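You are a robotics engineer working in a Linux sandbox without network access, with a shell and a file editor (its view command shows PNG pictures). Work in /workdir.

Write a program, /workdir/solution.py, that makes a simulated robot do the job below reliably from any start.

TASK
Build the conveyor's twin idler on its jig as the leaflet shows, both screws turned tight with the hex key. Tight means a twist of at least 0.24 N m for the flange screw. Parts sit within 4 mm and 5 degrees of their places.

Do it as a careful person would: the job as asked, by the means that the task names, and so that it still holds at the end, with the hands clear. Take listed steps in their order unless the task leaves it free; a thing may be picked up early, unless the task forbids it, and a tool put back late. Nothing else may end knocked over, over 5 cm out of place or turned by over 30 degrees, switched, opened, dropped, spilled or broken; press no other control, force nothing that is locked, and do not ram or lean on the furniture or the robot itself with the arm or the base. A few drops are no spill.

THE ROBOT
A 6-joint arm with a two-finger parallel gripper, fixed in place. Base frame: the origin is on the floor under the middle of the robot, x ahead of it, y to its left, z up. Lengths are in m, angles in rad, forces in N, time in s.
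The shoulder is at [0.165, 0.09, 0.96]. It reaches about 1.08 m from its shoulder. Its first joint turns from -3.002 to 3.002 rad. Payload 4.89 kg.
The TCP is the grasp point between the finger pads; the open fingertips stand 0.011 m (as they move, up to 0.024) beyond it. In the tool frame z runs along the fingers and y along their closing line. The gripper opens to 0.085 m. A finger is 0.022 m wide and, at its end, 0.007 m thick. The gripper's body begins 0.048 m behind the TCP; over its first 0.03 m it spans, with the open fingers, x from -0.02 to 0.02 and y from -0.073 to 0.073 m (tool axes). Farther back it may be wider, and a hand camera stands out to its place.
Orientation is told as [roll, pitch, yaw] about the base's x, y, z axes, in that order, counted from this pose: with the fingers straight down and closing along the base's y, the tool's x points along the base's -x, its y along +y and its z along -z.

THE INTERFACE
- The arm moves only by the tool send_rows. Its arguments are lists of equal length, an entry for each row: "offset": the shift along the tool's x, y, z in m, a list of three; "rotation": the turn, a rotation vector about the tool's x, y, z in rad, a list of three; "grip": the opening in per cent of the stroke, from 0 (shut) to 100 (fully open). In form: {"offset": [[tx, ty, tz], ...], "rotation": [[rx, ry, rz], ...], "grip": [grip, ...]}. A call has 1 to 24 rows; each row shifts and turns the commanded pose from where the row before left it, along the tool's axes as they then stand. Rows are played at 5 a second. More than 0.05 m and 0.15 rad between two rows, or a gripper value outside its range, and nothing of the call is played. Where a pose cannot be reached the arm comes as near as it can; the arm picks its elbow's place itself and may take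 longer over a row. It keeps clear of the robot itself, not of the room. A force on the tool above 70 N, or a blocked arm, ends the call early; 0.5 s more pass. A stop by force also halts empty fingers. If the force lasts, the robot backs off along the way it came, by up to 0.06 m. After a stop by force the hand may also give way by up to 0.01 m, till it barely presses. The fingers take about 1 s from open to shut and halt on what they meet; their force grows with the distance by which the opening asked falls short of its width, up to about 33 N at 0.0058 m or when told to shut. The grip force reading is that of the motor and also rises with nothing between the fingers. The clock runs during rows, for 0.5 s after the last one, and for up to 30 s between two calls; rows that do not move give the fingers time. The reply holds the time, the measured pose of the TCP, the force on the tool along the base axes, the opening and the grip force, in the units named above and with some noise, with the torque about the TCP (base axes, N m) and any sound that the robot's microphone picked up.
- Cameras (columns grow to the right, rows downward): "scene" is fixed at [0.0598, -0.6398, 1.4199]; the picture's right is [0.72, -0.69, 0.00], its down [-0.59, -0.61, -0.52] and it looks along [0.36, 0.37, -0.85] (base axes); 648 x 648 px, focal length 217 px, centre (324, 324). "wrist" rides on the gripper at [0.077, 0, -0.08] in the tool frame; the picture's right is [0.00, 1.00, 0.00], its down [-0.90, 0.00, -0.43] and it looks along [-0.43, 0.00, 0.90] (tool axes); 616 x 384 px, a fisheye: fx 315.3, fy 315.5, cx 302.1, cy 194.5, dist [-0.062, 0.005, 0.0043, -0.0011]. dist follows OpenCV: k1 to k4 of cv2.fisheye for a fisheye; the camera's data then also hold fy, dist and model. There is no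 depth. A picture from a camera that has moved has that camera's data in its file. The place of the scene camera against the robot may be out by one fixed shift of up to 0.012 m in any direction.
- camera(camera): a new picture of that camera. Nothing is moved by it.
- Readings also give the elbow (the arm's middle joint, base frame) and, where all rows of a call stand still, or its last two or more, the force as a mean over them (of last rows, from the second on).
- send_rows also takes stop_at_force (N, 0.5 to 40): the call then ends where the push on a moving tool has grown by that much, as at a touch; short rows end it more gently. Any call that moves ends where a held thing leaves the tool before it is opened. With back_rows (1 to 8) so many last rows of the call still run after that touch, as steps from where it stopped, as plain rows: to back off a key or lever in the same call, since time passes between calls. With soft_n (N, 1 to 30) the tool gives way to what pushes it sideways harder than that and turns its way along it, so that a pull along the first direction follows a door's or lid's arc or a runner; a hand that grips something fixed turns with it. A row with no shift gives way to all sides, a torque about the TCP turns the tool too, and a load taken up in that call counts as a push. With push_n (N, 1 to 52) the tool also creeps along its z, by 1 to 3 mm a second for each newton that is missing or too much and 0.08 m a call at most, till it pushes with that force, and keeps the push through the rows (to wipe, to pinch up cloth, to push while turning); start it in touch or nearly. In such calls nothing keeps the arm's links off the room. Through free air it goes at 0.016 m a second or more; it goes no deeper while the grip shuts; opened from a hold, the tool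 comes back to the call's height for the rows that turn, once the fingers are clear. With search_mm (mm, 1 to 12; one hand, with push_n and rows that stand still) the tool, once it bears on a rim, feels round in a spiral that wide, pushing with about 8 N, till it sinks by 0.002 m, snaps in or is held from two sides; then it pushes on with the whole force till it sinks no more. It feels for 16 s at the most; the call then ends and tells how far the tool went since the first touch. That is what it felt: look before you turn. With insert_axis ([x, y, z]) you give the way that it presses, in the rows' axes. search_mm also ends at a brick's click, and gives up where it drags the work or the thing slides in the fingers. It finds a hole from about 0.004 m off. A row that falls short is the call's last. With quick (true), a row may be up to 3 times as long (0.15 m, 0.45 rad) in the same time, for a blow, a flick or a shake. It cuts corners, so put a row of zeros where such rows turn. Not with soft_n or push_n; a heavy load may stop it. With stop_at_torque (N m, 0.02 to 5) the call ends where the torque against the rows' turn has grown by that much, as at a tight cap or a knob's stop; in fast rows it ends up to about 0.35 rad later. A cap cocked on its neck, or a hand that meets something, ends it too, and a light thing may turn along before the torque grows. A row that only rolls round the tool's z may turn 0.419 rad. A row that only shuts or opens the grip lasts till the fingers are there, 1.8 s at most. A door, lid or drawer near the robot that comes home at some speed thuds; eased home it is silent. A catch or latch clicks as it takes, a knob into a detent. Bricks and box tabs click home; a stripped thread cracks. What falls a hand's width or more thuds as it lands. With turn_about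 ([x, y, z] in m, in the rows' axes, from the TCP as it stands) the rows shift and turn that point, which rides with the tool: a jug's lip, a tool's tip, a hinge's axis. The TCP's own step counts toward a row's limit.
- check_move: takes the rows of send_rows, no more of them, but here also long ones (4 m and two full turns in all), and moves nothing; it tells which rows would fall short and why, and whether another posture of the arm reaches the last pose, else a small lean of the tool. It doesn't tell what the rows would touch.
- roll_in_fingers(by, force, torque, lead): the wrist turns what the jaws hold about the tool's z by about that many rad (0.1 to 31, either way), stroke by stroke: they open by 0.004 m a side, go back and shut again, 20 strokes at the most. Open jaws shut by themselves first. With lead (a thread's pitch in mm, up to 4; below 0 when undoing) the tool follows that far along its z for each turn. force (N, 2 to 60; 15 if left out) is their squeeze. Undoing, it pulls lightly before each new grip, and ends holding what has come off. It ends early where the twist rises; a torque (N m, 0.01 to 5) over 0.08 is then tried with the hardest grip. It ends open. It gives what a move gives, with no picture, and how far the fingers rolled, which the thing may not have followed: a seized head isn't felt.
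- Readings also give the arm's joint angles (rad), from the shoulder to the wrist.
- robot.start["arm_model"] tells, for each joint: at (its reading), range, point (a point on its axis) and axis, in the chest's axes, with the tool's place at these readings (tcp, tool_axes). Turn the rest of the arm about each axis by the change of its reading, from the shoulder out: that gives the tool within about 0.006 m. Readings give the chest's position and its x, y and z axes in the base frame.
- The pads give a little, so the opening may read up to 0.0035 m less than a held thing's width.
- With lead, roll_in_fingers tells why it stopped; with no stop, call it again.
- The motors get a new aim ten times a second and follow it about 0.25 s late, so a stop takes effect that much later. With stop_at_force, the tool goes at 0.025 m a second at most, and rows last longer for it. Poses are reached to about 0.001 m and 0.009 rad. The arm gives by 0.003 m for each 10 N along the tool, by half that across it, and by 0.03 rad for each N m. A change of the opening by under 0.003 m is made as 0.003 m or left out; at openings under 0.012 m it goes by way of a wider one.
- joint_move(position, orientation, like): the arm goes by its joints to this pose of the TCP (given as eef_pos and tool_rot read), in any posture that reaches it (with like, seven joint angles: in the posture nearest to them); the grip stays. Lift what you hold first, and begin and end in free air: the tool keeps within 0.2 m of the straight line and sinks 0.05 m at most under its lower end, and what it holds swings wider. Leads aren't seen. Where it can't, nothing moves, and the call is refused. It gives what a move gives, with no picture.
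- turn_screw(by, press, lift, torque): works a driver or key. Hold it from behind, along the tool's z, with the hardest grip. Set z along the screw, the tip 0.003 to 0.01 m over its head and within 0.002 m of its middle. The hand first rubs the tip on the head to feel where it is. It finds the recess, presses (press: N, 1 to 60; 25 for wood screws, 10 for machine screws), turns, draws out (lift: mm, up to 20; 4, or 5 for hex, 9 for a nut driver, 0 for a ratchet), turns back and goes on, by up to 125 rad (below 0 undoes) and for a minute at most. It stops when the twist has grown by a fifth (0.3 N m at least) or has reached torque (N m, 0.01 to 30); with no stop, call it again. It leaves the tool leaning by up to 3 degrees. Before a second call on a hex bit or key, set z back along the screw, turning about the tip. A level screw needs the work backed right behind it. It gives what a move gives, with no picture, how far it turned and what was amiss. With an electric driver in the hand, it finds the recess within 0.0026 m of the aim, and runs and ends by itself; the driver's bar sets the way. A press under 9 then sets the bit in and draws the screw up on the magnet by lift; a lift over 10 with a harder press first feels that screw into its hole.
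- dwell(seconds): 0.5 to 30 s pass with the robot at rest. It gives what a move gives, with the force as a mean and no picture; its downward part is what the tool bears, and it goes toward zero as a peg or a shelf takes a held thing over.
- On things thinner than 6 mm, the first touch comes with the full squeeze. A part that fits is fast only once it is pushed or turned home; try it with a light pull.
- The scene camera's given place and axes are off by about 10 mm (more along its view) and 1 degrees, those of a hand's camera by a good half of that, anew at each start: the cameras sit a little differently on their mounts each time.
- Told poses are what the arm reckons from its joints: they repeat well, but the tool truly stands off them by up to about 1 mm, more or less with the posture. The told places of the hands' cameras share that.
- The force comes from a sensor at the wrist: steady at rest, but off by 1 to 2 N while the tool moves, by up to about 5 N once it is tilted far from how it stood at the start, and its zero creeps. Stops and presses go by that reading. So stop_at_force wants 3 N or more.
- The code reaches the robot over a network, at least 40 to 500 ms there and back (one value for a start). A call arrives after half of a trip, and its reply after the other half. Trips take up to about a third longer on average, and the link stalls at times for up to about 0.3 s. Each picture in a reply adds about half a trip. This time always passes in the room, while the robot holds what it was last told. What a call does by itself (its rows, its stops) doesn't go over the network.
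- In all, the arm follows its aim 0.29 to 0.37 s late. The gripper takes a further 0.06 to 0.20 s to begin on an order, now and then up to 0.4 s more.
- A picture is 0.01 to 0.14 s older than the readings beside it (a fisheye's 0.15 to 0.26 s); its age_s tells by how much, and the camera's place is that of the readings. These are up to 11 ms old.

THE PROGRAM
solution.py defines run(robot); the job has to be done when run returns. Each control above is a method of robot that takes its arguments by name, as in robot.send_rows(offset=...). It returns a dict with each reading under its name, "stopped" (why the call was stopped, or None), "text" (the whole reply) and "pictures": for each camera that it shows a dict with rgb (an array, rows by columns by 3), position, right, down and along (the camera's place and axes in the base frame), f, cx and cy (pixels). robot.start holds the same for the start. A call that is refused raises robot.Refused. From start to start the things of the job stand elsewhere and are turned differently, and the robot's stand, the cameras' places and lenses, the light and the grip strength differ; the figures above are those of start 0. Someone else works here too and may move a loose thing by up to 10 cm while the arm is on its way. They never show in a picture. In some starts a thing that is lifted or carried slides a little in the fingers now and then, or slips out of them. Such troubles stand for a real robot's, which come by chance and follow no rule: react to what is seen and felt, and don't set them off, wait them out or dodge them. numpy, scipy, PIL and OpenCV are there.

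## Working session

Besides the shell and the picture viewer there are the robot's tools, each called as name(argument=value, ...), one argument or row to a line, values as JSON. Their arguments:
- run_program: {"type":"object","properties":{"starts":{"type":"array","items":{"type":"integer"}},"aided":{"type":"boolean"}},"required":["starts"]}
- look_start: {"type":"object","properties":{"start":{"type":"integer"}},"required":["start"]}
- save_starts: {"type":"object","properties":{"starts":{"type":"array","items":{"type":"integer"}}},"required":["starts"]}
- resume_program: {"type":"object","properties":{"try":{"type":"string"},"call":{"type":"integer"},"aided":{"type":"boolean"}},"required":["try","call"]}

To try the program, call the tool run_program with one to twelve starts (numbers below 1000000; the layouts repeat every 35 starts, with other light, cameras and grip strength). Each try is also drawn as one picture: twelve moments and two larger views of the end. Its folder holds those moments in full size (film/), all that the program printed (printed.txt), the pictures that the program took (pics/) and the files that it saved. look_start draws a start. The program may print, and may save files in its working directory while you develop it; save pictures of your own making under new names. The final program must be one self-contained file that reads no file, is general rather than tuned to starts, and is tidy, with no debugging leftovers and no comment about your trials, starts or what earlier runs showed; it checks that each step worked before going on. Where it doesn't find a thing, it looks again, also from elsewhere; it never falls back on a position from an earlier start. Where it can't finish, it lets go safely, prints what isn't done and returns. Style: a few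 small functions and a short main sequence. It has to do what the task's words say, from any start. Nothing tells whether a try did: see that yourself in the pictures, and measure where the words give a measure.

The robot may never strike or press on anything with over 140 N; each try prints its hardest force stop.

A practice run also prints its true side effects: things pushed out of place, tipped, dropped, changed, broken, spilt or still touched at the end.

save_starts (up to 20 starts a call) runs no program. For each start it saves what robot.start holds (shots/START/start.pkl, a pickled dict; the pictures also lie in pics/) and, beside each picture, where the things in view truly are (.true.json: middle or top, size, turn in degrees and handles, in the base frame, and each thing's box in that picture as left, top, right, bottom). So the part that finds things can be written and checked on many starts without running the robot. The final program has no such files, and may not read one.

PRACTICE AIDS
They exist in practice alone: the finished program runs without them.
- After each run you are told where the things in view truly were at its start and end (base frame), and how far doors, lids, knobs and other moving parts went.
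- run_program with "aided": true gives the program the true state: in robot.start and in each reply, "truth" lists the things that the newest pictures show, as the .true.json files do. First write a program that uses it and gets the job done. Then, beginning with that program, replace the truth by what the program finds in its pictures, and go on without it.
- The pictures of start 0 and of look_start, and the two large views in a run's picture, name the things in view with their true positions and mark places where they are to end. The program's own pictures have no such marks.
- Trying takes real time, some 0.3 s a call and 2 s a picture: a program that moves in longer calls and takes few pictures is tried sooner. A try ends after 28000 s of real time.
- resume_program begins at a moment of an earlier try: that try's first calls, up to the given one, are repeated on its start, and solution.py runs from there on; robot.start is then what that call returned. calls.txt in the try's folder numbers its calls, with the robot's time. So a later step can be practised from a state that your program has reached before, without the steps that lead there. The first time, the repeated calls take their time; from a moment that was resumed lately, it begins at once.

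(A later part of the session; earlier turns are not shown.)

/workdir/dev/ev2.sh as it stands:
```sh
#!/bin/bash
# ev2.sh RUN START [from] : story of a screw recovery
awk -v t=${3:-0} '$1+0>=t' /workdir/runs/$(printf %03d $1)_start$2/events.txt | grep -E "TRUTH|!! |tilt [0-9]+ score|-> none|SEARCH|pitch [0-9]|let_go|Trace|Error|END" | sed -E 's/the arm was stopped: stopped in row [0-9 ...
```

```bash
cd /workdir; ls; ls dev keep; wc -l src/*.py solution.py; cat dev/mk.sh; cat dev/ev3.sh
```

```text
cache
dev
keep
pics
runs
shots
solution.py
src
src_v1
start0
dev:
base.py
calib0.py
comp.py
crop.py
data.py
drops.py
ed.py
ev.sh
ev2.sh
ev3.sh
kit.py
lib.py
mk.sh
rim.py
runlib.py
screws.py
t_cal.py
t_cal2.py
t_close.py
t_col.py
t_comp.py
t_cost.py
t_det.py
t_det2.py
t_det3.py
t_dim.py
t_dry.py
t_exam.py
t_find.py
t_find2.py
t_find3.py
t_find4.py
t_find5.py
t_find6.py
t_find7.py
t_fit.py
t_flat.py
t_flat2.py
t_g0.py
t_g1.py
t_hand.py
t_hit.py
t_inhand.py
t_k2.py
t_key.py
t_leaf.py
t_look.py
t_lost.py
t_model.py
t_plan.py
t_plan2.py
t_settle.py
t_sight.py
t_slide.py
t_stray.py
t_v.py
t_x.py
t_y.py
t_y2.py
t_z.py
tail.py
truth.py
vis.py
wire.py
x1.py
x2.py
x3.py
x4_body.py
x5_body.py
x6_body.py
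x7_body.py
x8_body.py

keep:
sol_027.py
sol_030.py
torque_check.py
   132 src/a_geom.py
   228 src/b_see.py
   245 src/c_bench.py
   135 src/d_arm.py
   223 src/e_cell.py
   383 src/f_job.py
  1465 solution.py
  2811 total
#!/bin/bash
cd /workdir; cat src/*.py > solution.py; [ -n "$1" ] && cat dev/tail.py >> solution.py; [ -n "$2" ] && cat dev/$2.py >> solution.py; python -m pyflakes solution.py 2>/dev/null | head; python -c "import ast;ast.parse(open('solution.py').read())"; wc -l solution.py
#!/bin/bash
/workdir/dev/ev2.sh $1 $2 ${3:-140} | grep -v "let_go tcp\|w0.0\|-> none" | sed -E 's/^ *([0-9]+)\.[0-9] #([0-9]+)/\1#\2/; s/slack [0-9]+ //; s/tilt /t/; s/score /s/; s/pitch /p/; s/-> //; s/([0-9])\.[0-9]([] ])/\1\2/g; s/([0-9])\.([] ])/\1\2/g; s/\[ /[/g; s/\(\[3[56], -?0, 12[0-9]\], [0-9]\), //' | awk '{k=$0; sub(/^[0-9]+#[0-9]+ */,"",k); if(k!=p) print; p=k}'
```

```bash
cd /workdir; cat dev/kit.py; cat src/e_cell.py src/f_job.py
```

```text
# ---- practice only: drop the key and the pin over and over
def _drop(cell, rng, mode):
    arm = cell.arm
    if mode == "lift": arm.move(raised(arm.tool, rng.uniform(0, 0.06)))
    else:
        T = arm.tool.copy(); T[:2, 3] *= rng.uniform(0.3, 0.9); T = hoisted(T, 0.23)
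        if cell.route(T): cell.travel(T)
    name = cell.held.kind.name
    _ev("DROP", name, mode, _state()); arm.grip(arm.reply["width"] + 0.02); arm.rest(1.5); arm.move(raised(arm.tool, 0.05)); arm.grip(0)
    t = (arm.robot._r.camera(camera="scene").get("truth") or []) + (arm.robot._r.camera(camera="wrist").get("truth") or [])
    P = [(_mm(apply(inverse(arm.bench), np.array([x["centre"]]))[0]).round().astype(int).tolist(), x["tilt"]) for x in t if name.split()[-1] in x["name"]][:1]
    _ev("  TRUTH", P)
    if any(p[2] < -50 for p, _ in P): raise SystemError("floor")
def _run(robot):
    cell = Cell(Arm(robot)); learn_bench(cell); rng = np.random.default_rng(int(abs(cell.arm.bench[0, 3]) * 1e6))
    try:
        for home in (KEY_AT_HOME, KEY_AT_HOME, HOLDERS[3], KEY_AT_HOME, HOLDERS[3]):
            if cell.arm.reply["clock"] > 1300: break
            todo = [rng.choice(["lift", "way", "way"])]; tries = []
            def step(cell, aim):
                tries.append(0)
                if len(tries) > 5: raise SystemError("gave up")
                if todo: take(cell, home.kind); _drop(cell, rng, todo.pop()); check_hold(cell)
                put(cell, aim)
            persist(cell, step, is_there, home); _ev("END cycle")
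    except (SystemError, Setback) as e: _ev("END", repr(e))


# ------------------------------------------------------------------------------------------ planning

FITS = ((0.004, 0.015, 0.0), (0.002, 0.012, 0.25), (0.0007, 0.007, 0.7))  # room round the fingers, slack, cost
LIFT, SLACK, NARROWEST = 0.035, 0.009, 0.024  # even the narrowest opening clears a screw's flange
SQUARE = 0.15  # a thing that is held more askew than this is set down and taken again
Grasp = namedtuple("Grasp", "part tool width opening")


def hoisted(tool, height):
    """The tool raised till it is at least this high."""
    return raised(tool, np.maximum(0, height - tool[2, 3]))


def lifted(grasp):
    axis = grasp.part.frame[:3, 2]
    return pose(LIFT * (axis if axis[2] > 0.8 else UP)) @ grasp.tool


def pinching(yaw, pitch, corner, width):
    """Tool poses whose fingertips have their lower corner at this (x, z) of a frame that is turned by the yaw."""
    return (upright((0, 0, 0), yaw) @ pose(corner[:, :1] * RING[0] - corner[:, 1:] * UP, np.outer(pitch, RING[3]))
            @ pose(np.outer(np.where(pitch < 0, -0.011, 0.011), RING[0]) - tip_reach(width) * UP))


def holds(part, solid, quarter):
    """Ways to hold the part by this solid, across its y or, a quarter turn on, across its x: width, poses, costs.

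    Straight holds on much of the solid's height are cheap. Holds on a thin rim, on which the part swivels, are dear,
    as are those from which it cannot be laid down well. Nothing wider than the solid may come between the pads.
    """
    size = np.ptp(solid.corners, axis=0)
    width, height = size[1 - quarter] + 2 * solid.rounding, size[2]
    yaws = np.linspace(0, 2 * np.pi, 48 if solid.rounding else 2, endpoint=False) + quarter * np.pi / 2
    grid = np.meshgrid(yaws, np.linspace(-1.6, 1.6, 33), (-0.004, 0, 0.003, 0.006, 0.008, 0.011), part.kind.gaps)
    yaw, pitch, aside, gap = np.reshape(grid, (4, -1))
    tools = pinching(yaw, pitch, np.c_[np.where(pitch < 0, aside, -aside), gap - height / 2], width)
    x, _, z = np.moveaxis(apply(inverse(tools), np.outer(np.linspace(-0.5, 0.5, 15), height * UP)), -1, 0)
    covered = ((abs(x) < 0.0075) & (z < tip_reach(width) - 0.0005 - 0.003 * abs(np.sin(pitch[:, None])))).mean(1)
    costs = np.where(covered > 0.25, 2.5 * (1 - covered) + 25 * abs(x.mean(1)) + 10 * gap, np.inf)
    costs += 600 * np.maximum(0, 0.004 - covered * height)
    ends = pose(solid.corners.mean(0), [(0, 0, 0), (np.pi, 0, 0)])
    tools = np.vstack(ends[:, None] @ tools)
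    askew = np.arccos(np.clip(-tools[:, 2, 2], -1, 1))
    costs = np.tile(costs, 2) + askew + 0.6 * (askew > SQUARE) + 3 * (askew > MOST_LEAN) + 2 * (height < 0.003)
    costs += 3 * np.maximum(0, askew - part.kind.rests[0] - MOST_LEAN + 0.2) * (part.kind is SCREW)
    x, y, z = np.moveaxis(apply(inverse(tools), part.kind.points), -1, 0)
    blocked = ((abs(x) < 0.011) & (abs(y) > width / 2 + 0.001) & (z < tip_reach(width))).any(1)
    return width, part.frame @ tools, np.where(blocked, np.inf, costs)


class Cell:
    """What is known of the bench and of the thing in the hand, and the free ways between them."""

    def __init__(self, arm):
        self.arm, self.views, self.spin, self.leaflet = arm, [], -0.7, []
        self.loose, self.placed = [], set(HOLDERS)  # what lies about, and what is in a holder or on the jig
        self.held, self.width = None, 0.0  # the thing in the hand, with its pose in the tool frame
        self.tight = set()

    def solids(self, without=None):
        things = [part for part in (*self.loose, *self.placed) if part is not without]
        return FIXTURES + self.leaflet + [solid for part in things for solid in part.solids]

    def has_room(self, tools, margin, *widths, without=None):
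        """Whether the arm can stand at all these poses without touching anything."""
        solids, (points, radii) = self.solids(without), hand_balls(margin, *widths)
        return all(self.arm.can_stand(tool) and are_clear(apply(tool, points), radii, solids)
                   and are_clear(self.arm.posture(tool).links, 0.055 + margin, solids) for tool in tools)

    def can_carry(self, load, tools, margin, without=None):
        points, solids = apply(load.frame, load.kind.points), self.solids(without)
        return all(are_clear(apply(tool, points), margin, solids) for tool in tools)

    def can_see(self, part):
        """Whether nothing stands between the hand camera and the part."""
        eye = (self.arm.tool @ self.arm.camera.mount)[:3, 3]
        return are_clear(np.linspace(eye, part.middle + 0.006 * RING, 30)[:-4], 0, self.solids(part))

    def route(self, target):
        """The stops of a way to the target: up, across at the lowest free height, and down. None if there is none."""
        arm = self.arm
        widths = np.linspace(0, round(max(arm.opening, arm.reply["width"]), 3), 3)
        for margin, height in product((0.008, 0.003), np.arange(0.08, 0.4, 0.02)):
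            stops = [hoisted(arm.tool, height), hoisted(target, height), target]
            way = raised(arm.path(*stops[:2], 0.015)[1:], -0.008)
            if self.has_room(way, margin, *widths) and (not self.held or self.can_carry(self.held, way, margin)):
                return stops if arm.can_go(*stops) else None
        return None

    def travel(self, target):
        self.follow(self.route(target))

    def follow(self, stops):
        if stops is None:
            raise Setback("there is no free way for the arm")
        for stop, step in zip(stops, (0.03, 0.04, 0.02)):
            if not np.allclose(stop, self.arm.tool, atol=0.0015):
                self.arm.move(stop, step)

    def grasps(self, parts):
        """All grasps on these parts that are within reach, cheapest first, each with the room that it asks for."""
        options = []
        for part in parts:
            homeward = unit(self.arm.shoulder - part.middle)
            for (k, solid), quarter in product(enumerate(part.kind.shape), (0, 1)):
                if quarter and (solid.rounding or part.kind is BLOCK) or k and part.kind in (KEY, PIN):
                    continue
                width, tools, costs = holds(part, solid, quarter)
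                costs += 1.2 * (k > 0 or quarter) + 0.5 * length(tools[:, :2, 2]) - 0.1 * tools[:, :3, 0] @ homeward
                above = apply(tools, box_points(finger_boxes(width)[0], 1))[..., 2].min(1) > 0
                for i in np.flatnonzero(np.isfinite(costs) & above & self.arm.can_stand(tools)):
                    options += [(costs[i] + extra, room, Grasp(part, tools[i], width, max(width + slack, NARROWEST)))
                                for room, slack, extra in FITS]
        return [option[1:] for option in sorted(options, key=lambda option: option[0])]

    def plan_grasp(self, parts):
        """The cheapest grasp on any of these parts that has room, also on the way in and out; None if none has."""
        for margin, grasp in self.grasps(parts):
            part, tool, width, opening = grasp
            if not self.has_room([tool], margin, opening, width + 0.001):
                continue
            way_out = hoisted(lifted(grasp), np.array([0, 0.08, 0.1, 0.12, 0.14, 0.16]))
            if (self.has_room(way_out, margin, opening)
                    and self.can_carry(Part(part.kind, inverse(tool) @ part.frame), way_out, 0.001, part)
                    and self.arm.can_go(way_out[-1], way_out[0], tool)):
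                return grasp
        return None

    def nearest_first(self, tools):
        now = self.arm.lean_and_yaw(self.arm.tool)
        return sorted(tools, key=lambda tool: length(self.arm.lean_and_yaw(tool) - now))

    def letting_go(self):
        """The width of the fingers, and the opening at which they clear all of what they hold."""
        width = round(self.arm.reply["width"], 3)
        widest = np.ptp(apply(self.held.frame, self.held.kind.points)[:, 1]) if self.held else 0
        return width, round(max(width, widest - 0.002), 3) + SLACK

    def can_let_go(self, tool):
        way_out = raised(tool, np.array([0, 0.02, 0.04]))
        return self.has_room(way_out, 0.002, *self.letting_go()) and self.arm.can_go(way_out[-1], tool)

    def plan_placing(self, aim, most):
        """The tool pose that takes the held thing nearest to its aim, and how far short that is, at most `most`."""
        yaws = np.linspace(0, 2 * np.pi, 48 if aim.kind.shape[0].rounding else 2, endpoint=False)
        tools = aim.frame @ pose(turn=np.outer(yaws, UP)) @ inverse(self.held.frame)
        if aim.kind is not KEY:  # the key goes back the way round that it was
            tools = self.nearest_first(tools)
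        for short, tool in product(np.arange(0, min(most, 0.025), 0.002), tools):
            if self.can_let_go(raised(tool, short + 0.002)):
                return raised(tool, short), short
        raise Setback(f"the hand has no room to put the {aim.kind.name} in")

    def plan_touch(self, aim, opening):
        """A tool pose whose fingertips rest on the top of the aim; None if something is in the way."""
        for pitch in (0, 0.5):
            tools = (upright(aim.frame[:3, 3] + 0.011 * np.sin(pitch) * UP, np.arange(48) * np.pi / 24)
                     @ pose(turn=pitch * RING[3]) @ pose(-tip_reach(opening) * UP))
            for tool in self.nearest_first(tools):
                way = raised(tool, np.arange(-0.006, 0.1, 0.01))
                if self.has_room(way, 0.002, opening + 0.006, without=aim) and self.arm.can_go(way[-1], way[0]):
                    return tool
        return None

    def parking_places(self):
        """Tool poses, each at another yaw, that set the held thing down gently on the bare bench, near its front."""
        held, others = self.held, self.solids()[1:]
        load, askew = apply(held.frame, held.kind.points), np.arctan2(held.frame[0, 2], -held.frame[2, 2])
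        rank, best = np.repeat([*enumerate(np.copysign(held.kind.rests, askew) - askew)], 13, 0).T
        leans = np.clip(best + np.resize(np.linspace(-0.6, 0.6, 13), len(best)), -MOST_LEAN, MOST_LEAN)
        tools = FINGERS_DOWN @ pose(turn=-np.outer(leans, RING[3])) @ pose(-held.middle)
        tools = raised(tools, -apply(tools, np.vstack([load, hand_balls(0, *self.letting_go())[0]]))[..., 2].min(1))
        falls = apply(tools, load)[..., 2].min(1)
        spots = sorted(product(np.arange(-0.3, 0.31, 0.02), np.arange(-0.15, 0.16, 0.02), [0]),
                       key=lambda spot: np.hypot(spot[0], spot[1] - 0.13))
        for leaning in tools[np.argsort(5 * falls + 0.08 * (leans - best) ** 2 + 0.012 * rank)]:
            turned = dict(enumerate(self.nearest_first(pose(turn=np.outer(np.arange(12) * np.pi / 6, UP)) @ leaning)))
            for spot in pose(spots):
                for k, tool in list(turned.items()):
                    points = apply(spot @ tool, load)
                    is_free = points[:, 1].max() < 0.18 and are_clear(points, 0.015, others)
                    if is_free and self.can_let_go(raised(spot @ tool, 0.006)):
                        yield spot @ turned.pop(k)

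    def plan_parking(self):
        """The tool pose that sets the held thing down so that it can be taken up again most squarely."""
        def askew_then(tool):
            self.loose.append(Part(self.held.kind, tool @ self.held.frame))
            grasp = self.plan_grasp(self.loose[-1:])
            self.loose.pop()
            return round(grasp.tool[:3, 2] @ grasp.part.frame[:3, 2], 1) if grasp else 2

        places = list(islice(self.parking_places(), 1 if self.held.kind.edges else 10))
        if not places:
            raise Setback(f"there is no room to set the {self.held.kind.name} down")
        return min(places, key=askew_then)

    def plan_shove(self, part):
        """Where shut fingertips start and end to push the part out into the open; None if they cannot get at it."""
        middle, others = apply(part.frame, part.kind.points).mean(0), self.solids(part)
        column = np.outer(np.linspace(0.02, 0.12, 6), UP)

        def cramp(push):
            spot = (middle + push) * (1 - UP)
            return length(push) / 10 - min(0.04, *[distance(solid, spot + column).min() for solid in others[1:]])

        for push in sorted((far * way for far, way in product((0.03, 0.06, 0.09), RING)), key=cramp):
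            track = np.linspace(middle, middle + push)
            if (abs(track[-1]) > (0.33, 0.14, 1)).any() or not are_clear(track, 0.002, others):
                continue
            facing = pose(middle, np.arctan2(push[1], push[0]) * UP)
            for _ in range(400):
                behind = RANDOM.uniform((-0.045, -0.007, -0.005), (-0.02, 0.007, 0.007))
                start = (facing @ pose(behind, RANDOM.uniform(-0.7, 0.7, 3) * (1 - UP))
                         @ upright(tip_reach(0) * UP, RANDOM.integers(4) * np.pi / 2))
                stroke = pose(np.linspace(0 * UP, push + unit(push) * (-behind[0] - 0.015), 12)) @ start
                way_in, way_out = (raised(tool, np.arange(0, 0.13, 0.015)) for tool in stroke[[0, -1]])
                if (self.has_room(way_in, 0.002, 0.0) and self.has_room([*stroke, *way_out], 0.002, 0.0, without=part)
                        and self.arm.can_go(way_in[-1], start, stroke[-1])):
                    return start, stroke[-1]
        return None


# ------------------------------------------------------------------------------------- looking round

def find_bench(arm):
< truncated lines 256-259 >
...0.16], azimuth)
        if arm.can_go(tool):
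            arm.move(tool)
            bench = sight_bench(arm.look())
            if bench is not None:
                arm.bench = bench
                return
    raise Setback("the jig is nowhere to be seen")


def views_of(cell, targets, spins, least_leans, away):
    """Views of the targets from this far away, leaning no more than the arm's reach asks."""
    arm, views = cell.arm, []
    arm.opening = STROKE
    for target, spin, least_lean in zip(targets, spins, least_leans):
        out = unit((target - arm.shoulder) * (1 - UP))
        for aside, lean in product((0, 0.3, 0.6), np.arange(least_lean, 0.9, 0.07)):
            tool = (pose(target, lean * np.cross(out, UP) - aside * out)
                    @ upright(away * UP, np.arctan2(out[1], out[0]) + spin))
            if cell.has_room(raised(tool, np.arange(0, 0.12, 0.015)), 0.008, STROKE) and (stops := cell.route(tool)):
                cell.follow(stops)
                views.append(arm.look())
                break
    return views


def survey(cell):
    """Takes views of the whole bench in three rows, each turned against the one before and against last time."""
    xs = np.linspace(-0.35, 0.29, 5)
    targets = np.c_[np.r_[xs, xs[::-1], xs], np.repeat([0.12, -0.02, -0.16], 5), np.zeros(15)]
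    cell.spin = -cell.spin
    cell.views = views_of(cell, targets, cell.spin * (-1) ** np.arange(15), np.repeat([-0.25, 0, 0.3], 5), 0.22)


def settle_bench(arm, views):
    """Calibrates the camera on these views and fits the bench frame to them; tells whether they agree."""
    for reach in (0.008, 0.002):
        calibrated = calibrate(arm.camera, views)
        spread = reach * np.array([1, 1, 1, 0, 0, 2])
        change, score = best_fit(fit(BENCH_EDGES, views, np.eye(4), spread, reach) for _ in range(3))
        arm.bench = arm.bench @ change
        for view in views:
            view.tool = inverse(change) @ view.tool
    return calibrated and score > 0.25


def examine(cell, guess):
    """Looks closely from four sides at a thing that may lie anyhow; None if it is not there."""
    cell.loose.append(guess)
    views = views_of(cell, [guess.middle] * 4, (-2.2, -0.75, 0.75, 2.2), [0] * 4, 0.1)
    cell.loose.remove(guess)
    part = locate_stray(guess.kind, views or cell.views, guess.middle, cell.solids())
    return part if part.score > STRAY else None


def find_stray(cell, kind):
    """A thing of this kind that has fallen and lies anywhere on the bench; None if there is none."""
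    known = cell.solids()
    guesses = [locate_stray(kind, cell.views, point, known) for point in patch_guesses(cell.views, kind, known)]
    guesses = sorted(guesses, key=lambda part: -part.score)[:3]
    parts = [examine(cell, part) for part in guesses if part.score > max(CLOSE, guesses[0].score - 0.12)]
    return max(filter(None, parts), key=lambda part: part.score, default=None)


def missing(cell):
    """The kinds of the things whose whereabouts are not known."""
    return Counter(part.kind for part in STACK + HOLDERS) - Counter(part.kind for part in (*cell.placed, *cell.loose))


def take_stock(cell):
    """Finds the leaflet and all that is still needed: flat on the bench, back in its holder, or fallen."""
    cell.leaflet, cell.loose = find_leaflet(cell.views) or cell.leaflet, []
    cell.loose = find_parts(cell.views, missing(cell).elements(), cell.solids())
    for home in HOLDERS:
        if home not in cell.placed and missing(cell)[home.kind]:
            is_there(cell, home)
    for kind in missing(cell).elements():
        cell.loose += filter(None, [find_stray(cell, kind)])


def learn_bench(cell):
    find_bench(cell.arm)
    for _ in range(3):
        survey(cell)
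        if settle_bench(cell.arm, cell.views):
            return take_stock(cell)
    raise Setback("the views of the bench do not agree")


def look_again(cell, part):
    """Corrects where the part lies by a close look, and gives the correction."""
    kind, level = part.kind, pose(part.frame[:3, 3])
    model = kind.edges if kind.edges and tilt_of(part.frame) < 0.8 else kind.contour
    views, spread = [cell.arm.look()], [0.003, 0.003, 0, 0, 0, 0.04 * (kind is BLOCK)]
    frame, score = best_fit(fit(model, views, part.frame, spread, blur, level) for blur in (0.0015, 0.003))
    if score < CLOSE:
        raise Setback(f"the {kind.name} is not where it was")
    change, part.frame = frame @ inverse(part.frame), frame
    return change


def feel_top(cell, aim):
    """Feels for the aim's top with the fingertips; gives how far above its place that is, or None."""
    arm = cell.arm
    arm.opening = 0.018 if aim.kind in (PULLEY, SHORT, LONG) else 0.0  # astride the shaft, or shut
    if (tool := cell.plan_touch(aim, arm.opening)) is None:
        return None
    cell.travel(hoisted(raised(tool, 0.02), SHAFT_TOP + 0.035))
    rise = (arm.tool - tool)[2, 3] if arm.feel(raised(tool, -0.007), 0.005) else None
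    arm.move(raised(arm.tool, 0.02), 0.01)
    return rise


def is_there(cell, aim):
    """Feels whether a thing is in this place, and notes it if so."""
    rise = feel_top(cell, aim)
    if rise is None or abs(rise) > 0.004:
        return False
    cell.placed.add(aim)
    return True


# ------------------------------------------------------------------------------------------ handling

def shove(cell, part):
    """Pushes a thing that the fingers cannot get round gently out into the open."""
    arm, stroke = cell.arm, cell.plan_shove(part)
    if stroke:
        arm.opening = 0.0
        cell.travel(raised(stroke[0], 0.03))
        if not arm.feel(stroke[0], 0.004):
            arm.feel(stroke[1], 0.004)
        arm.move(raised(arm.tool, 0.03), 0.01)


def reach_for(cell, parts):
    """Brings the open fingers over the part that is easiest to take, and gives the grasp."""
    for _ in range(3):
        grasp = cell.plan_grasp(parts)
        if grasp is None:
            for part in [part for part in parts if part not in HOLDERS][:1]:
                shove(cell, part)
            break
        cell.arm.opening = grasp.opening
        cell.travel(lifted(grasp))
        if grasp.part in HOLDERS or not cell.can_see(grasp.part):
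            return grasp
        tool = look_again(cell, grasp.part) @ grasp.tool
        if length((tool - grasp.tool)[:3, 3]) < 0.0025:
            return grasp._replace(tool=tool)
    raise Setback("what is needed next was not found in a place where the hand has room")


def check_hold(cell):
    if cell.arm.reply["width"] < cell.width - 0.004:
        raise Setback(f"the {cell.held.kind.name} has slipped out of the fingers")


def pick(cell, parts):
    """Takes one of these parts and lifts it; gives it as it lay."""
    arm, grasp = cell.arm, reach_for(cell, parts)
    part = grasp.part
    cell.placed.discard(part)
    arm.feel(grasp.tool, 0.004)
    if length((arm.tool - grasp.tool)[:3, 3]) > 0.004 or abs(arm.grip(0) - grasp.width + 0.001) > 0.004:
        raise Setback(f"the fingers did not get hold of the {part.kind.name}")
    cell.loose = [other for other in cell.loose if other is not part]
    cell.held, cell.width = Part(part.kind, inverse(grasp.tool) @ part.frame), arm.reply["width"]
    cell.held.frame[[0, 2], 3] = (inverse(arm.tool) @ part.frame)[[0, 2], 3]
    arm.move(lifted(grasp), 0.01)
    check_hold(cell)
    return part


def let_go(cell):
    arm = cell.arm
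    arm.grip(cell.letting_go()[1])
    cell.held = None
    arm.move(raised(arm.tool, 0.04), 0.015)


def park(cell):
    """Sets the held thing down on the bare bench, and gives it as it lies there."""
    arm, tool = cell.arm, cell.plan_parking()
    part = Part(cell.held.kind, tool @ cell.held.frame)
    cell.travel(raised(tool, 0.025))
    check_hold(cell)
    arm.feel(raised(tool, -0.004), force=4)
    let_go(cell)
    if not (part.kind.edges and tilt_of(part.frame) < 0.3) and not (part := examine(cell, part)):
        raise Setback("what was set down has rolled away")
    cell.loose.append(part)
    return part


def insert(cell, aim):
    """Lowers the held thing onto its shaft or into its hole, as far as the hand can take it, and lets go."""
    arm, foot = cell.arm, aim.frame[:3, 3] * (1 - UP)
    mouth = max(solid.corners[1, 2] for solid in FIXTURES if distance(solid, foot) < 0.04)
    depth = mouth + aim.kind.depth - aim.frame[2, 3]
    tool, short = cell.plan_placing(aim, depth - 0.003)
    deepest, enough = tool[2, 3] - 0.008 * (short == 0), tool[2, 3] + min(0.008, 0.6 * (depth - short))
    for aside in (0, 0.006, -0.006):
        cell.travel(pose(aside * unit(tool[:3, 0] * (1 - UP)) + (depth - short + 0.016) * UP) @ tool)
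        for searching in (False, True, True):
            check_hold(cell)
            if searching:
                arm.search()
            arm.feel(raised(arm.tool, deepest - arm.tool[2, 3]), force=10)
            check_hold(cell)
            if arm.tool[2, 3] < enough:
                return let_go(cell)
    raise Setback(f"the {aim.kind.name} does not go into its place")


def set_down(cell):
    """Puts the held thing into a free holder if it goes in, else onto the bench; gives it as it is there."""
    for home in HOLDERS:
        if home.kind is cell.held.kind and home not in cell.placed:
            with suppress(Setback):
                insert(cell, home)
                cell.placed.add(home)
                return home
    check_hold(cell)
    return park(cell)


def free_hand(cell):
    """Puts away what the hand still holds, and draws it up."""
    cell.arm.rest(1)
    cell.width = cell.arm.reply["width"]
    if cell.held and cell.width > 0.0045:
        set_down(cell)
    else:
        let_go(cell)
    cell.loose += [home for home in HOLDERS if home not in cell.placed]  # things may have fallen back into them


def clear_jig(cell):
    """Moves loose parts out of the way of the stack."""
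    zone = Solid(np.eye(4), box(SHAFTS, (0, 0), (SEAT - 0.002, 1)), 0.025)
    while in_way := [part for part in cell.loose if not are_clear(apply(part.frame, part.kind.points), 0, [zone])]:
        pick(cell, in_way)
        set_down(cell)


def take(cell, kind):
    """Gets a thing of this kind squarely into the hand; one that comes up askew is set down and taken again."""
    clear_jig(cell)
    parts = [part for part in cell.loose + [home for home in HOLDERS if home in cell.placed] if part.kind is kind]
    for _ in range(6):
        part, held = pick(cell, parts), cell.held
        if part in HOLDERS or kind.edges and tilt_of(held.frame) < SQUARE and length(held.middle[:2]) < 0.015:
            return
        parts = [set_down(cell)]
    raise Setback(f"the {kind.name} cannot be held squarely")


# ------------------------------------------------------------------------------------------- the job

def put(cell, aim):
    if not cell.held:
        take(cell, aim.kind)
    insert(cell, aim)


def turns_left(cell, screw):
    """Feels how high the screw stands, and gives how many turns it is from its seat."""
    rise = feel_top(cell, screw)
    if rise is None:
        raise Setback("the screw is not felt in its shaft")
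    return (screw.frame[2, 3] + rise - SEATED) / LEAD


def is_down(cell, screw):
    return turns_left(cell, screw) < 2


def run_down(cell, screw):
    """Spins the loose screw in with the fingertips till about one turn is left for the key."""
    arm, screw.frame = cell.arm, raised(screw.frame, SEATED + LEAD - screw.frame[2, 3])
    for _ in range(5):
        turns = turns_left(cell, screw) - 1
        if turns < 0.6:
            return
        arm.grip(0.022)
        arm.feel(raised(arm.tool, -0.02 - SCREW.height + 0.001), 0.004)
        arm.reply = arm.robot.roll_in_fingers(by=min(2 * np.pi * turns, 31), force=15, torque=0.07, lead=1000 * LEAD)
        arm.move(raised(arm.tool, 0.02), 0.01)


def twist(arm):
    """The torque with which the work resists a clockwise turn, read at rest."""
    arm.rest(0.5)
    return arm.reply["torque"][2]


def pull_tight(cell, idle, axis):
    """Turns the key on in small steps; tells whether the screw came tight before the wrist ran out of turn."""
    arm = cell.arm
    while twist(arm) - idle < TIGHT:
        if arm.posture(arm.tool).roll > 2.95:
            return False
        arm.roll(0.035, 0.04, axis)
        check_hold(cell)
    return True


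def tighten(cell, screw):
    """Turns the screw with the key, stroke by stroke, till it is tight."""
    arm, over = cell.arm, raised(screw.frame, KEY.depth)
    if not cell.held:
        take(cell, KEY)
    for _ in range(4):
        key = cell.held.frame
        tool = over @ pose(turn=(arm.posture(over @ inverse(key)).roll + 2.9) * UP) @ inverse(key)
        cell.travel(raised(tool, 0.016))
        idle = twist(arm)
        check_hold(cell)
        arm.feel(raised(tool, -0.008), force=4)
        key[2, 3] += max(0, (arm.tool - tool)[2, 3])  # a touch that comes early shows that the key has slid
        if arm.roll(5.4, 0.15, key[:3, 3], push_n=6, stop_at_torque=0.12) and pull_tight(cell, idle, key[:3, 3]):
            cell.tight.add(screw)
        check_hold(cell)
        arm.roll(-0.05, 0.05, key[:3, 3])
        arm.move(raised(arm.tool, 0.02), 0.005)
        if screw in cell.tight:
            return
    raise Setback("the key does not turn the screw tight")


def is_tight(cell, screw):
    return screw in cell.tight


def persist(cell, step, is_done, aim):
    """Does a step till its check holds. Before each new attempt it frees the hand and looks the bench over afresh."""
    for attempt in range(10):
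        try:
            if attempt:
                free_hand(cell)
                done = is_done(cell, aim)
                survey(cell)
                take_stock(cell)
                if done:
                    return
            step(cell, aim)
            if is_done(cell, aim):
                return
        except (Setback, cell.arm.robot.Refused) as setback:
            print(f"Setback: {setback}")
    raise Setback("too many setbacks")


def leaflet_steps():
    """The job in the leaflet's order: what to do, how to tell that it is done, and where."""
    screws = [Part(SCREW, pose((x, 0, SEATED + 6 * LEAD))) for x in SHAFTS]
    return [*[(put, is_there, aim) for aim in STACK],
            *[step for screw in screws for step in ((put, is_there, screw), (run_down, is_down, screw))],
            *[(tighten, is_tight, screw) for screw in screws],
            (put, is_there, KEY_AT_HOME),
            (put, is_there, Part(PIN, raised(STACK[-1].frame, PIN.height)))]


def run(robot):
    cell, steps = Cell(Arm(robot)), leaflet_steps()
    try:
        learn_bench(cell)
        while steps:
            persist(cell, *steps[0])
            steps.pop(0)
    except (Setback, robot.Refused) as reason:
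        print(f"Stopped: {reason}. Not done:", ", ".join(f"{step.__name__} {aim.kind.name}" for step, _, aim in steps))
    with suppress(Setback, robot.Refused):
        free_hand(cell)
```

run_program(
  starts=[30,24,25,8],
  aided=true,
)

```text
start 30: the program ran to its end; ended at 934 s after 548 calls; force stops 0; side effects: ir key on the floor; picture: runs/037_start30/film.png
truly, at the start (base frame, m): bearing block middle [0.481, -0.433, 0.727], turned -137.0 degrees; belt pulley middle [0.74, 0.036, 0.726], turned -160.0 degrees; belt pulley middle [0.675, 0.09, 0.726], turned 150.0 degrees; short spacer middle [0.799, -0.033, 0.724], turned 86.0 degrees; short spacer middle [0.569, -0.141, 0.729], turned -53.0 degrees; belt pulley middle [0.549, 0.005, 0.726], turned -145.0 degrees; belt pulley middle [0.861, -0.127, 0.726], turned -49.0 degrees; long spacer middle [0.579, 0.067, 0.73], turned -74.0 degrees; long spacer middle [0.629, -0.284, 0.73], turned 100.0 degrees; belt pulley middle [0.541, -0.301, 0.73], turned 64.0 degrees; belt pulley middle [0.217, -0.325, 0.726], turned -138.0 degrees; bearing block middle [0.454, -0.123, 0.727], turned 91.0 degrees; guard pin middle [0.525, -0.045, 0.774], turned -135.0 degrees; flange screw middle [0.356, -0.236, 0.754], turned -135.0 degrees; flange screw middle [0.327, -0.264, 0.754], turned -135.0 degrees; t-handle hex key middle [0.292, -0.299, 0.776], turned -45.0 degrees
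truly, at the end (base frame, m): bearing block middle [0.481, -0.433, 0.727], turned -137.0 degrees; belt pulley middle [0.74, 0.036, 0.726], turned -160.0 degrees; belt pulley middle [0.675, 0.09, 0.726], turned 150.0 degrees; short spacer middle [0.799, -0.033, 0.724], turned 86.0 degrees; short spacer middle [0.569, -0.141, 0.729], turned -53.0 degrees; belt pulley middle [0.549, 0.005, 0.726], turned -145.0 degrees; belt pulley middle [0.861, -0.127, 0.726], turned -49.0 degrees; long spacer middle [0.579, 0.067, 0.73], turned -74.0 degrees; long spacer middle [0.629, -0.284, 0.73], turned 100.0 degrees; belt pulley middle [0.541, -0.301, 0.73], turned 64.0 degrees; belt pulley middle [0.217, -0.325, 0.726], turned -138.0 degrees; bearing block middle [0.454, -0.123, 0.727], turned 91.0 degrees; guard pin middle [0.525, -0.045, 0.774], turned -135.0 degrees; flange screw middle [0.356, -0.236, 0.754], turned -135.0 degrees; flange screw middle [0.327, -0.264, 0.754], turned -135.0 degrees; black plug middle [0.159, -0.6, 0.728], turned -44.0 degrees
Setback: the hex key has slipped out of the fingers
Setback: the hex key has slipped out of the fingers
Setback: what is needed next was not found in a place where the hand has room
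Setback: what is needed next was not found in a place where the hand has room
Setback: what is needed next was not found in a place where the hand has room
Setback: what is needed next was not found in a place where the hand has room

start 24: the program ran to its end; ended at 1011 s after 598 calls; force stops 0; side effects: none; picture: runs/037_start24/film.png
truly, at the start (base frame, m): bearing block middle [0.478, -0.509, 0.73], turned -151.0 degrees; belt pulley middle [0.701, -0.184, 0.726], turned -102.0 degrees; belt pulley middle [0.587, -0.263, 0.729], turned 45.0 degrees; short spacer middle [0.628, -0.191, 0.724], turned 79.0 degrees; short spacer middle [1.083, -0.179, 0.724], turned -66.0 degrees; belt pulley middle [0.82, -0.012, 0.726], turned 98.0 degrees; belt pulley middle [0.662, -0.118, 0.726], turned 137.0 degrees; long spacer middle [0.758, -0.205, 0.73], turned 150.0 degrees; long spacer middle [1.009, -0.09, 0.73], turned -80.0 degrees; belt pulley middle [0.932, -0.316, 0.726], turned 109.0 degrees; belt pulley middle [0.668, -0.287, 0.726], turned 64.0 degrees; bearing block middle [0.768, -0.394, 0.73], turned 48.0 degrees; guard pin middle [0.737, -0.115, 0.774], turned -135.0 degrees; flange screw middle [0.568, -0.306, 0.754], turned -135.0 degrees; flange screw middle [0.54, -0.334, 0.754], turned -135.0 degrees
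truly, at the end (base frame, m): bearing block middle [0.478, -0.509, 0.73], turned -151.0 degrees; belt pulley middle [0.701, -0.184, 0.726], turned -102.0 degrees; belt pulley middle [0.587, -0.263, 0.729], turned 45.0 degrees; short spacer middle [0.628, -0.191, 0.724], turned 79.0 degrees; short spacer middle [1.083, -0.179, 0.724], turned -66.0 degrees; belt pulley middle [0.82, -0.012, 0.726], turned 98.0 degrees; belt pulley middle [0.662, -0.118, 0.726], turned 137.0 degrees; long spacer middle [0.758, -0.205, 0.73], turned 150.0 degrees; long spacer middle [1.009, -0.09, 0.73], turned -80.0 degrees; belt pulley middle [0.932, -0.316, 0.726], turned 109.0 degrees; belt pulley middle [0.667, -0.288, 0.726], turned 67.0 degrees; bearing block middle [0.768, -0.394, 0.73], turned 48.0 degrees; guard pin middle [0.737, -0.115, 0.774], turned -135.0 degrees; flange screw middle [0.568, -0.306, 0.754], turned -135.0 degrees; flange screw middle [0.54, -0.334, 0.754], turned -135.0 degrees; t-handle hex key middle [0.667, -0.263, 0.73], turned 112.0 degrees
Setback: the hex key has slipped out of the fingers
Setback: what is needed next was not found in a place where the hand has room
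Setback: what is needed next was not found in a place where the hand has room
Setback: what is needed next was not found in a place where the hand has room
Setback: what is needed next was not found in a place where the hand has room

start 25: the program ran to its end; ended at 816 s after 540 calls; force stops 0; side effects: none; picture: runs/037_start25/film.png
truly, at the start (base frame, m): bearing block middle [0.108, -0.605, 0.731], turned -65.0 degrees; belt pulley middle [0.493, -0.612, 0.726], turned -151.0 degrees; belt pulley middle [0.731, -0.681, 0.726], turned 35.0 degrees; short spacer middle [0.739, -0.608, 0.724], turned -178.0 degrees; short spacer middle [0.62, -0.523, 0.724], turned -156.0 degrees; belt pulley middle [0.689, -0.545, 0.726], turned 142.0 degrees; belt pulley middle [0.438, -0.545, 0.726], turned -87.0 degrees; long spacer middle [0.38, -0.784, 0.73], turned -66.0 degrees; long spacer middle [0.594, -0.673, 0.736], turned -66.0 degrees; belt pulley middle [0.58, -0.832, 0.726], turned 118.0 degrees; belt pulley middle [0.341, -0.52, 0.726], turned -134.0 degrees; bearing block middle [0.259, -0.767, 0.737], turned 98.0 degrees; guard pin middle [0.54, -0.553, 0.774], turned -180.0 degrees; flange screw middle [0.285, -0.568, 0.754], turned -180.0 degrees; flange screw middle [0.245, -0.568, 0.754], turned -180.0 degrees
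truly, at the end (base frame, m): bearing block middle [0.108, -0.605, 0.731], turned -65.0 degrees; belt pulley middle [0.493, -0.612, 0.726], turned -151.0 degrees; belt pulley middle [0.731, -0.681, 0.726], turned 35.0 degrees; short spacer middle [0.739, -0.608, 0.724], turned -178.0 degrees; short spacer middle [0.62, -0.523, 0.724], turned -156.0 degrees; belt pulley middle [0.689, -0.545, 0.726], turned 142.0 degrees; belt pulley middle [0.438, -0.545, 0.726], turned -87.0 degrees; long spacer middle [0.38, -0.784, 0.73], turned -66.0 degrees; long spacer middle [0.594, -0.673, 0.736], turned -66.0 degrees; belt pulley middle [0.58, -0.832, 0.726], turned 118.0 degrees; belt pulley middle [0.341, -0.52, 0.726], turned -134.0 degrees; bearing block middle [0.258, -0.767, 0.737], turned 97.0 degrees; guard pin middle [0.54, -0.553, 0.774], turned -180.0 degrees; flange screw middle [0.245, -0.568, 0.754], turned -180.0 degrees; t-handle hex key middle [0.298, -0.738, 0.729], turned 23.0 degrees; leaflet middle [0.466, -0.982, 0.853], turned 178.0 degrees
Setback: the hex key has slipped out of the fingers
Setback: what is needed next was not found in a place where the hand has room
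Setback: what is needed next was not found in a place where the hand has room
Setback: what is needed next was not found in a place where the hand has room
Setback: what is needed next was not found in a place where the hand has room

start 8: the program ran to its end; ended at 1399 s after 974 calls; force stops 0; side effects: ir guard on the floor; picture: runs/037_start8/film.png
truly, at the start (base frame, m): bearing block middle [0.514, -0.32, 0.737], turned -62.0 degrees; belt pulley middle [0.681, -0.022, 0.726], turned -167.0 degrees; belt pulley middle [0.818, -0.18, 0.726], turned 6.0 degrees; short spacer middle [0.763, -0.244, 0.724], turned 124.0 degrees; short spacer middle [0.817, 0.017, 0.73], turned -33.0 degrees; belt pulley middle [0.942, 0.089, 0.726], turned 56.0 degrees; belt pulley middle [0.767, -0.032, 0.731], turned -63.0 degrees; long spacer middle [0.608, -0.044, 0.73], turned 101.0 degrees; long spacer middle [1.001, -0.045, 0.73], turned 129.0 degrees; belt pulley middle [0.912, -0.137, 0.726], turned 51.0 degrees; belt pulley middle [0.63, -0.176, 0.732], turned 176.0 degrees; bearing block middle [0.608, -0.406, 0.727], turned -97.0 degrees; guard pin middle [0.702, 0.062, 0.774], turned -135.0 degrees; flange screw middle [0.532, -0.129, 0.754], turned -135.0 degrees; flange screw middle [0.504, -0.158, 0.754], turned -135.0 degrees; t-handle hex key middle [0.469, -0.193, 0.776], turned -45.0 degrees
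truly, at the end (base frame, m): bearing block middle [0.514, -0.32, 0.737], turned -62.0 degrees; belt pulley middle [0.681, -0.022, 0.726], turned -167.0 degrees; belt pulley middle [0.818, -0.18, 0.726], turned 6.0 degrees; short spacer middle [0.763, -0.244, 0.724], turned 124.0 degrees; short spacer middle [0.817, 0.017, 0.73], turned -33.0 degrees; belt pulley middle [0.942, 0.089, 0.726], turned 56.0 degrees; belt pulley middle [0.767, -0.032, 0.731], turned -63.0 degrees; long spacer middle [0.608, -0.044, 0.73], turned 101.0 degrees; long spacer middle [1.001, -0.045, 0.73], turned 129.0 degrees; belt pulley middle [0.912, -0.137, 0.726], turned 51.0 degrees; belt pulley middle [0.611, -0.19, 0.732], turned 158.0 degrees; bearing block middle [0.608, -0.406, 0.727], turned -97.0 degrees; guard pin middle [0.682, 0.181, 0.007], turned -81.0 degrees; flange screw middle [0.532, -0.129, 0.754], turned -135.0 degrees; flange screw middle [0.504, -0.158, 0.754], turned -135.0 degrees; t-handle hex key middle [0.466, -0.193, 0.777], turned -36.0 degrees
Setback: the hex key has slipped out of the fingers
Setback: the hex key has slipped out of the fingers
Setback: the guard pin has slipped out of the fingers
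Setback: the hex key has slipped out of the fingers
Setback: the guard pin has slipped out of the fingers
Setback: what is needed next was not found in a place where the hand has room
Setback: what is needed next was not found in a place where the hand has room
Setback: what is needed next was not found in a place where the hand has room
Setback: what is needed next was not found in a place where the hand has room
```

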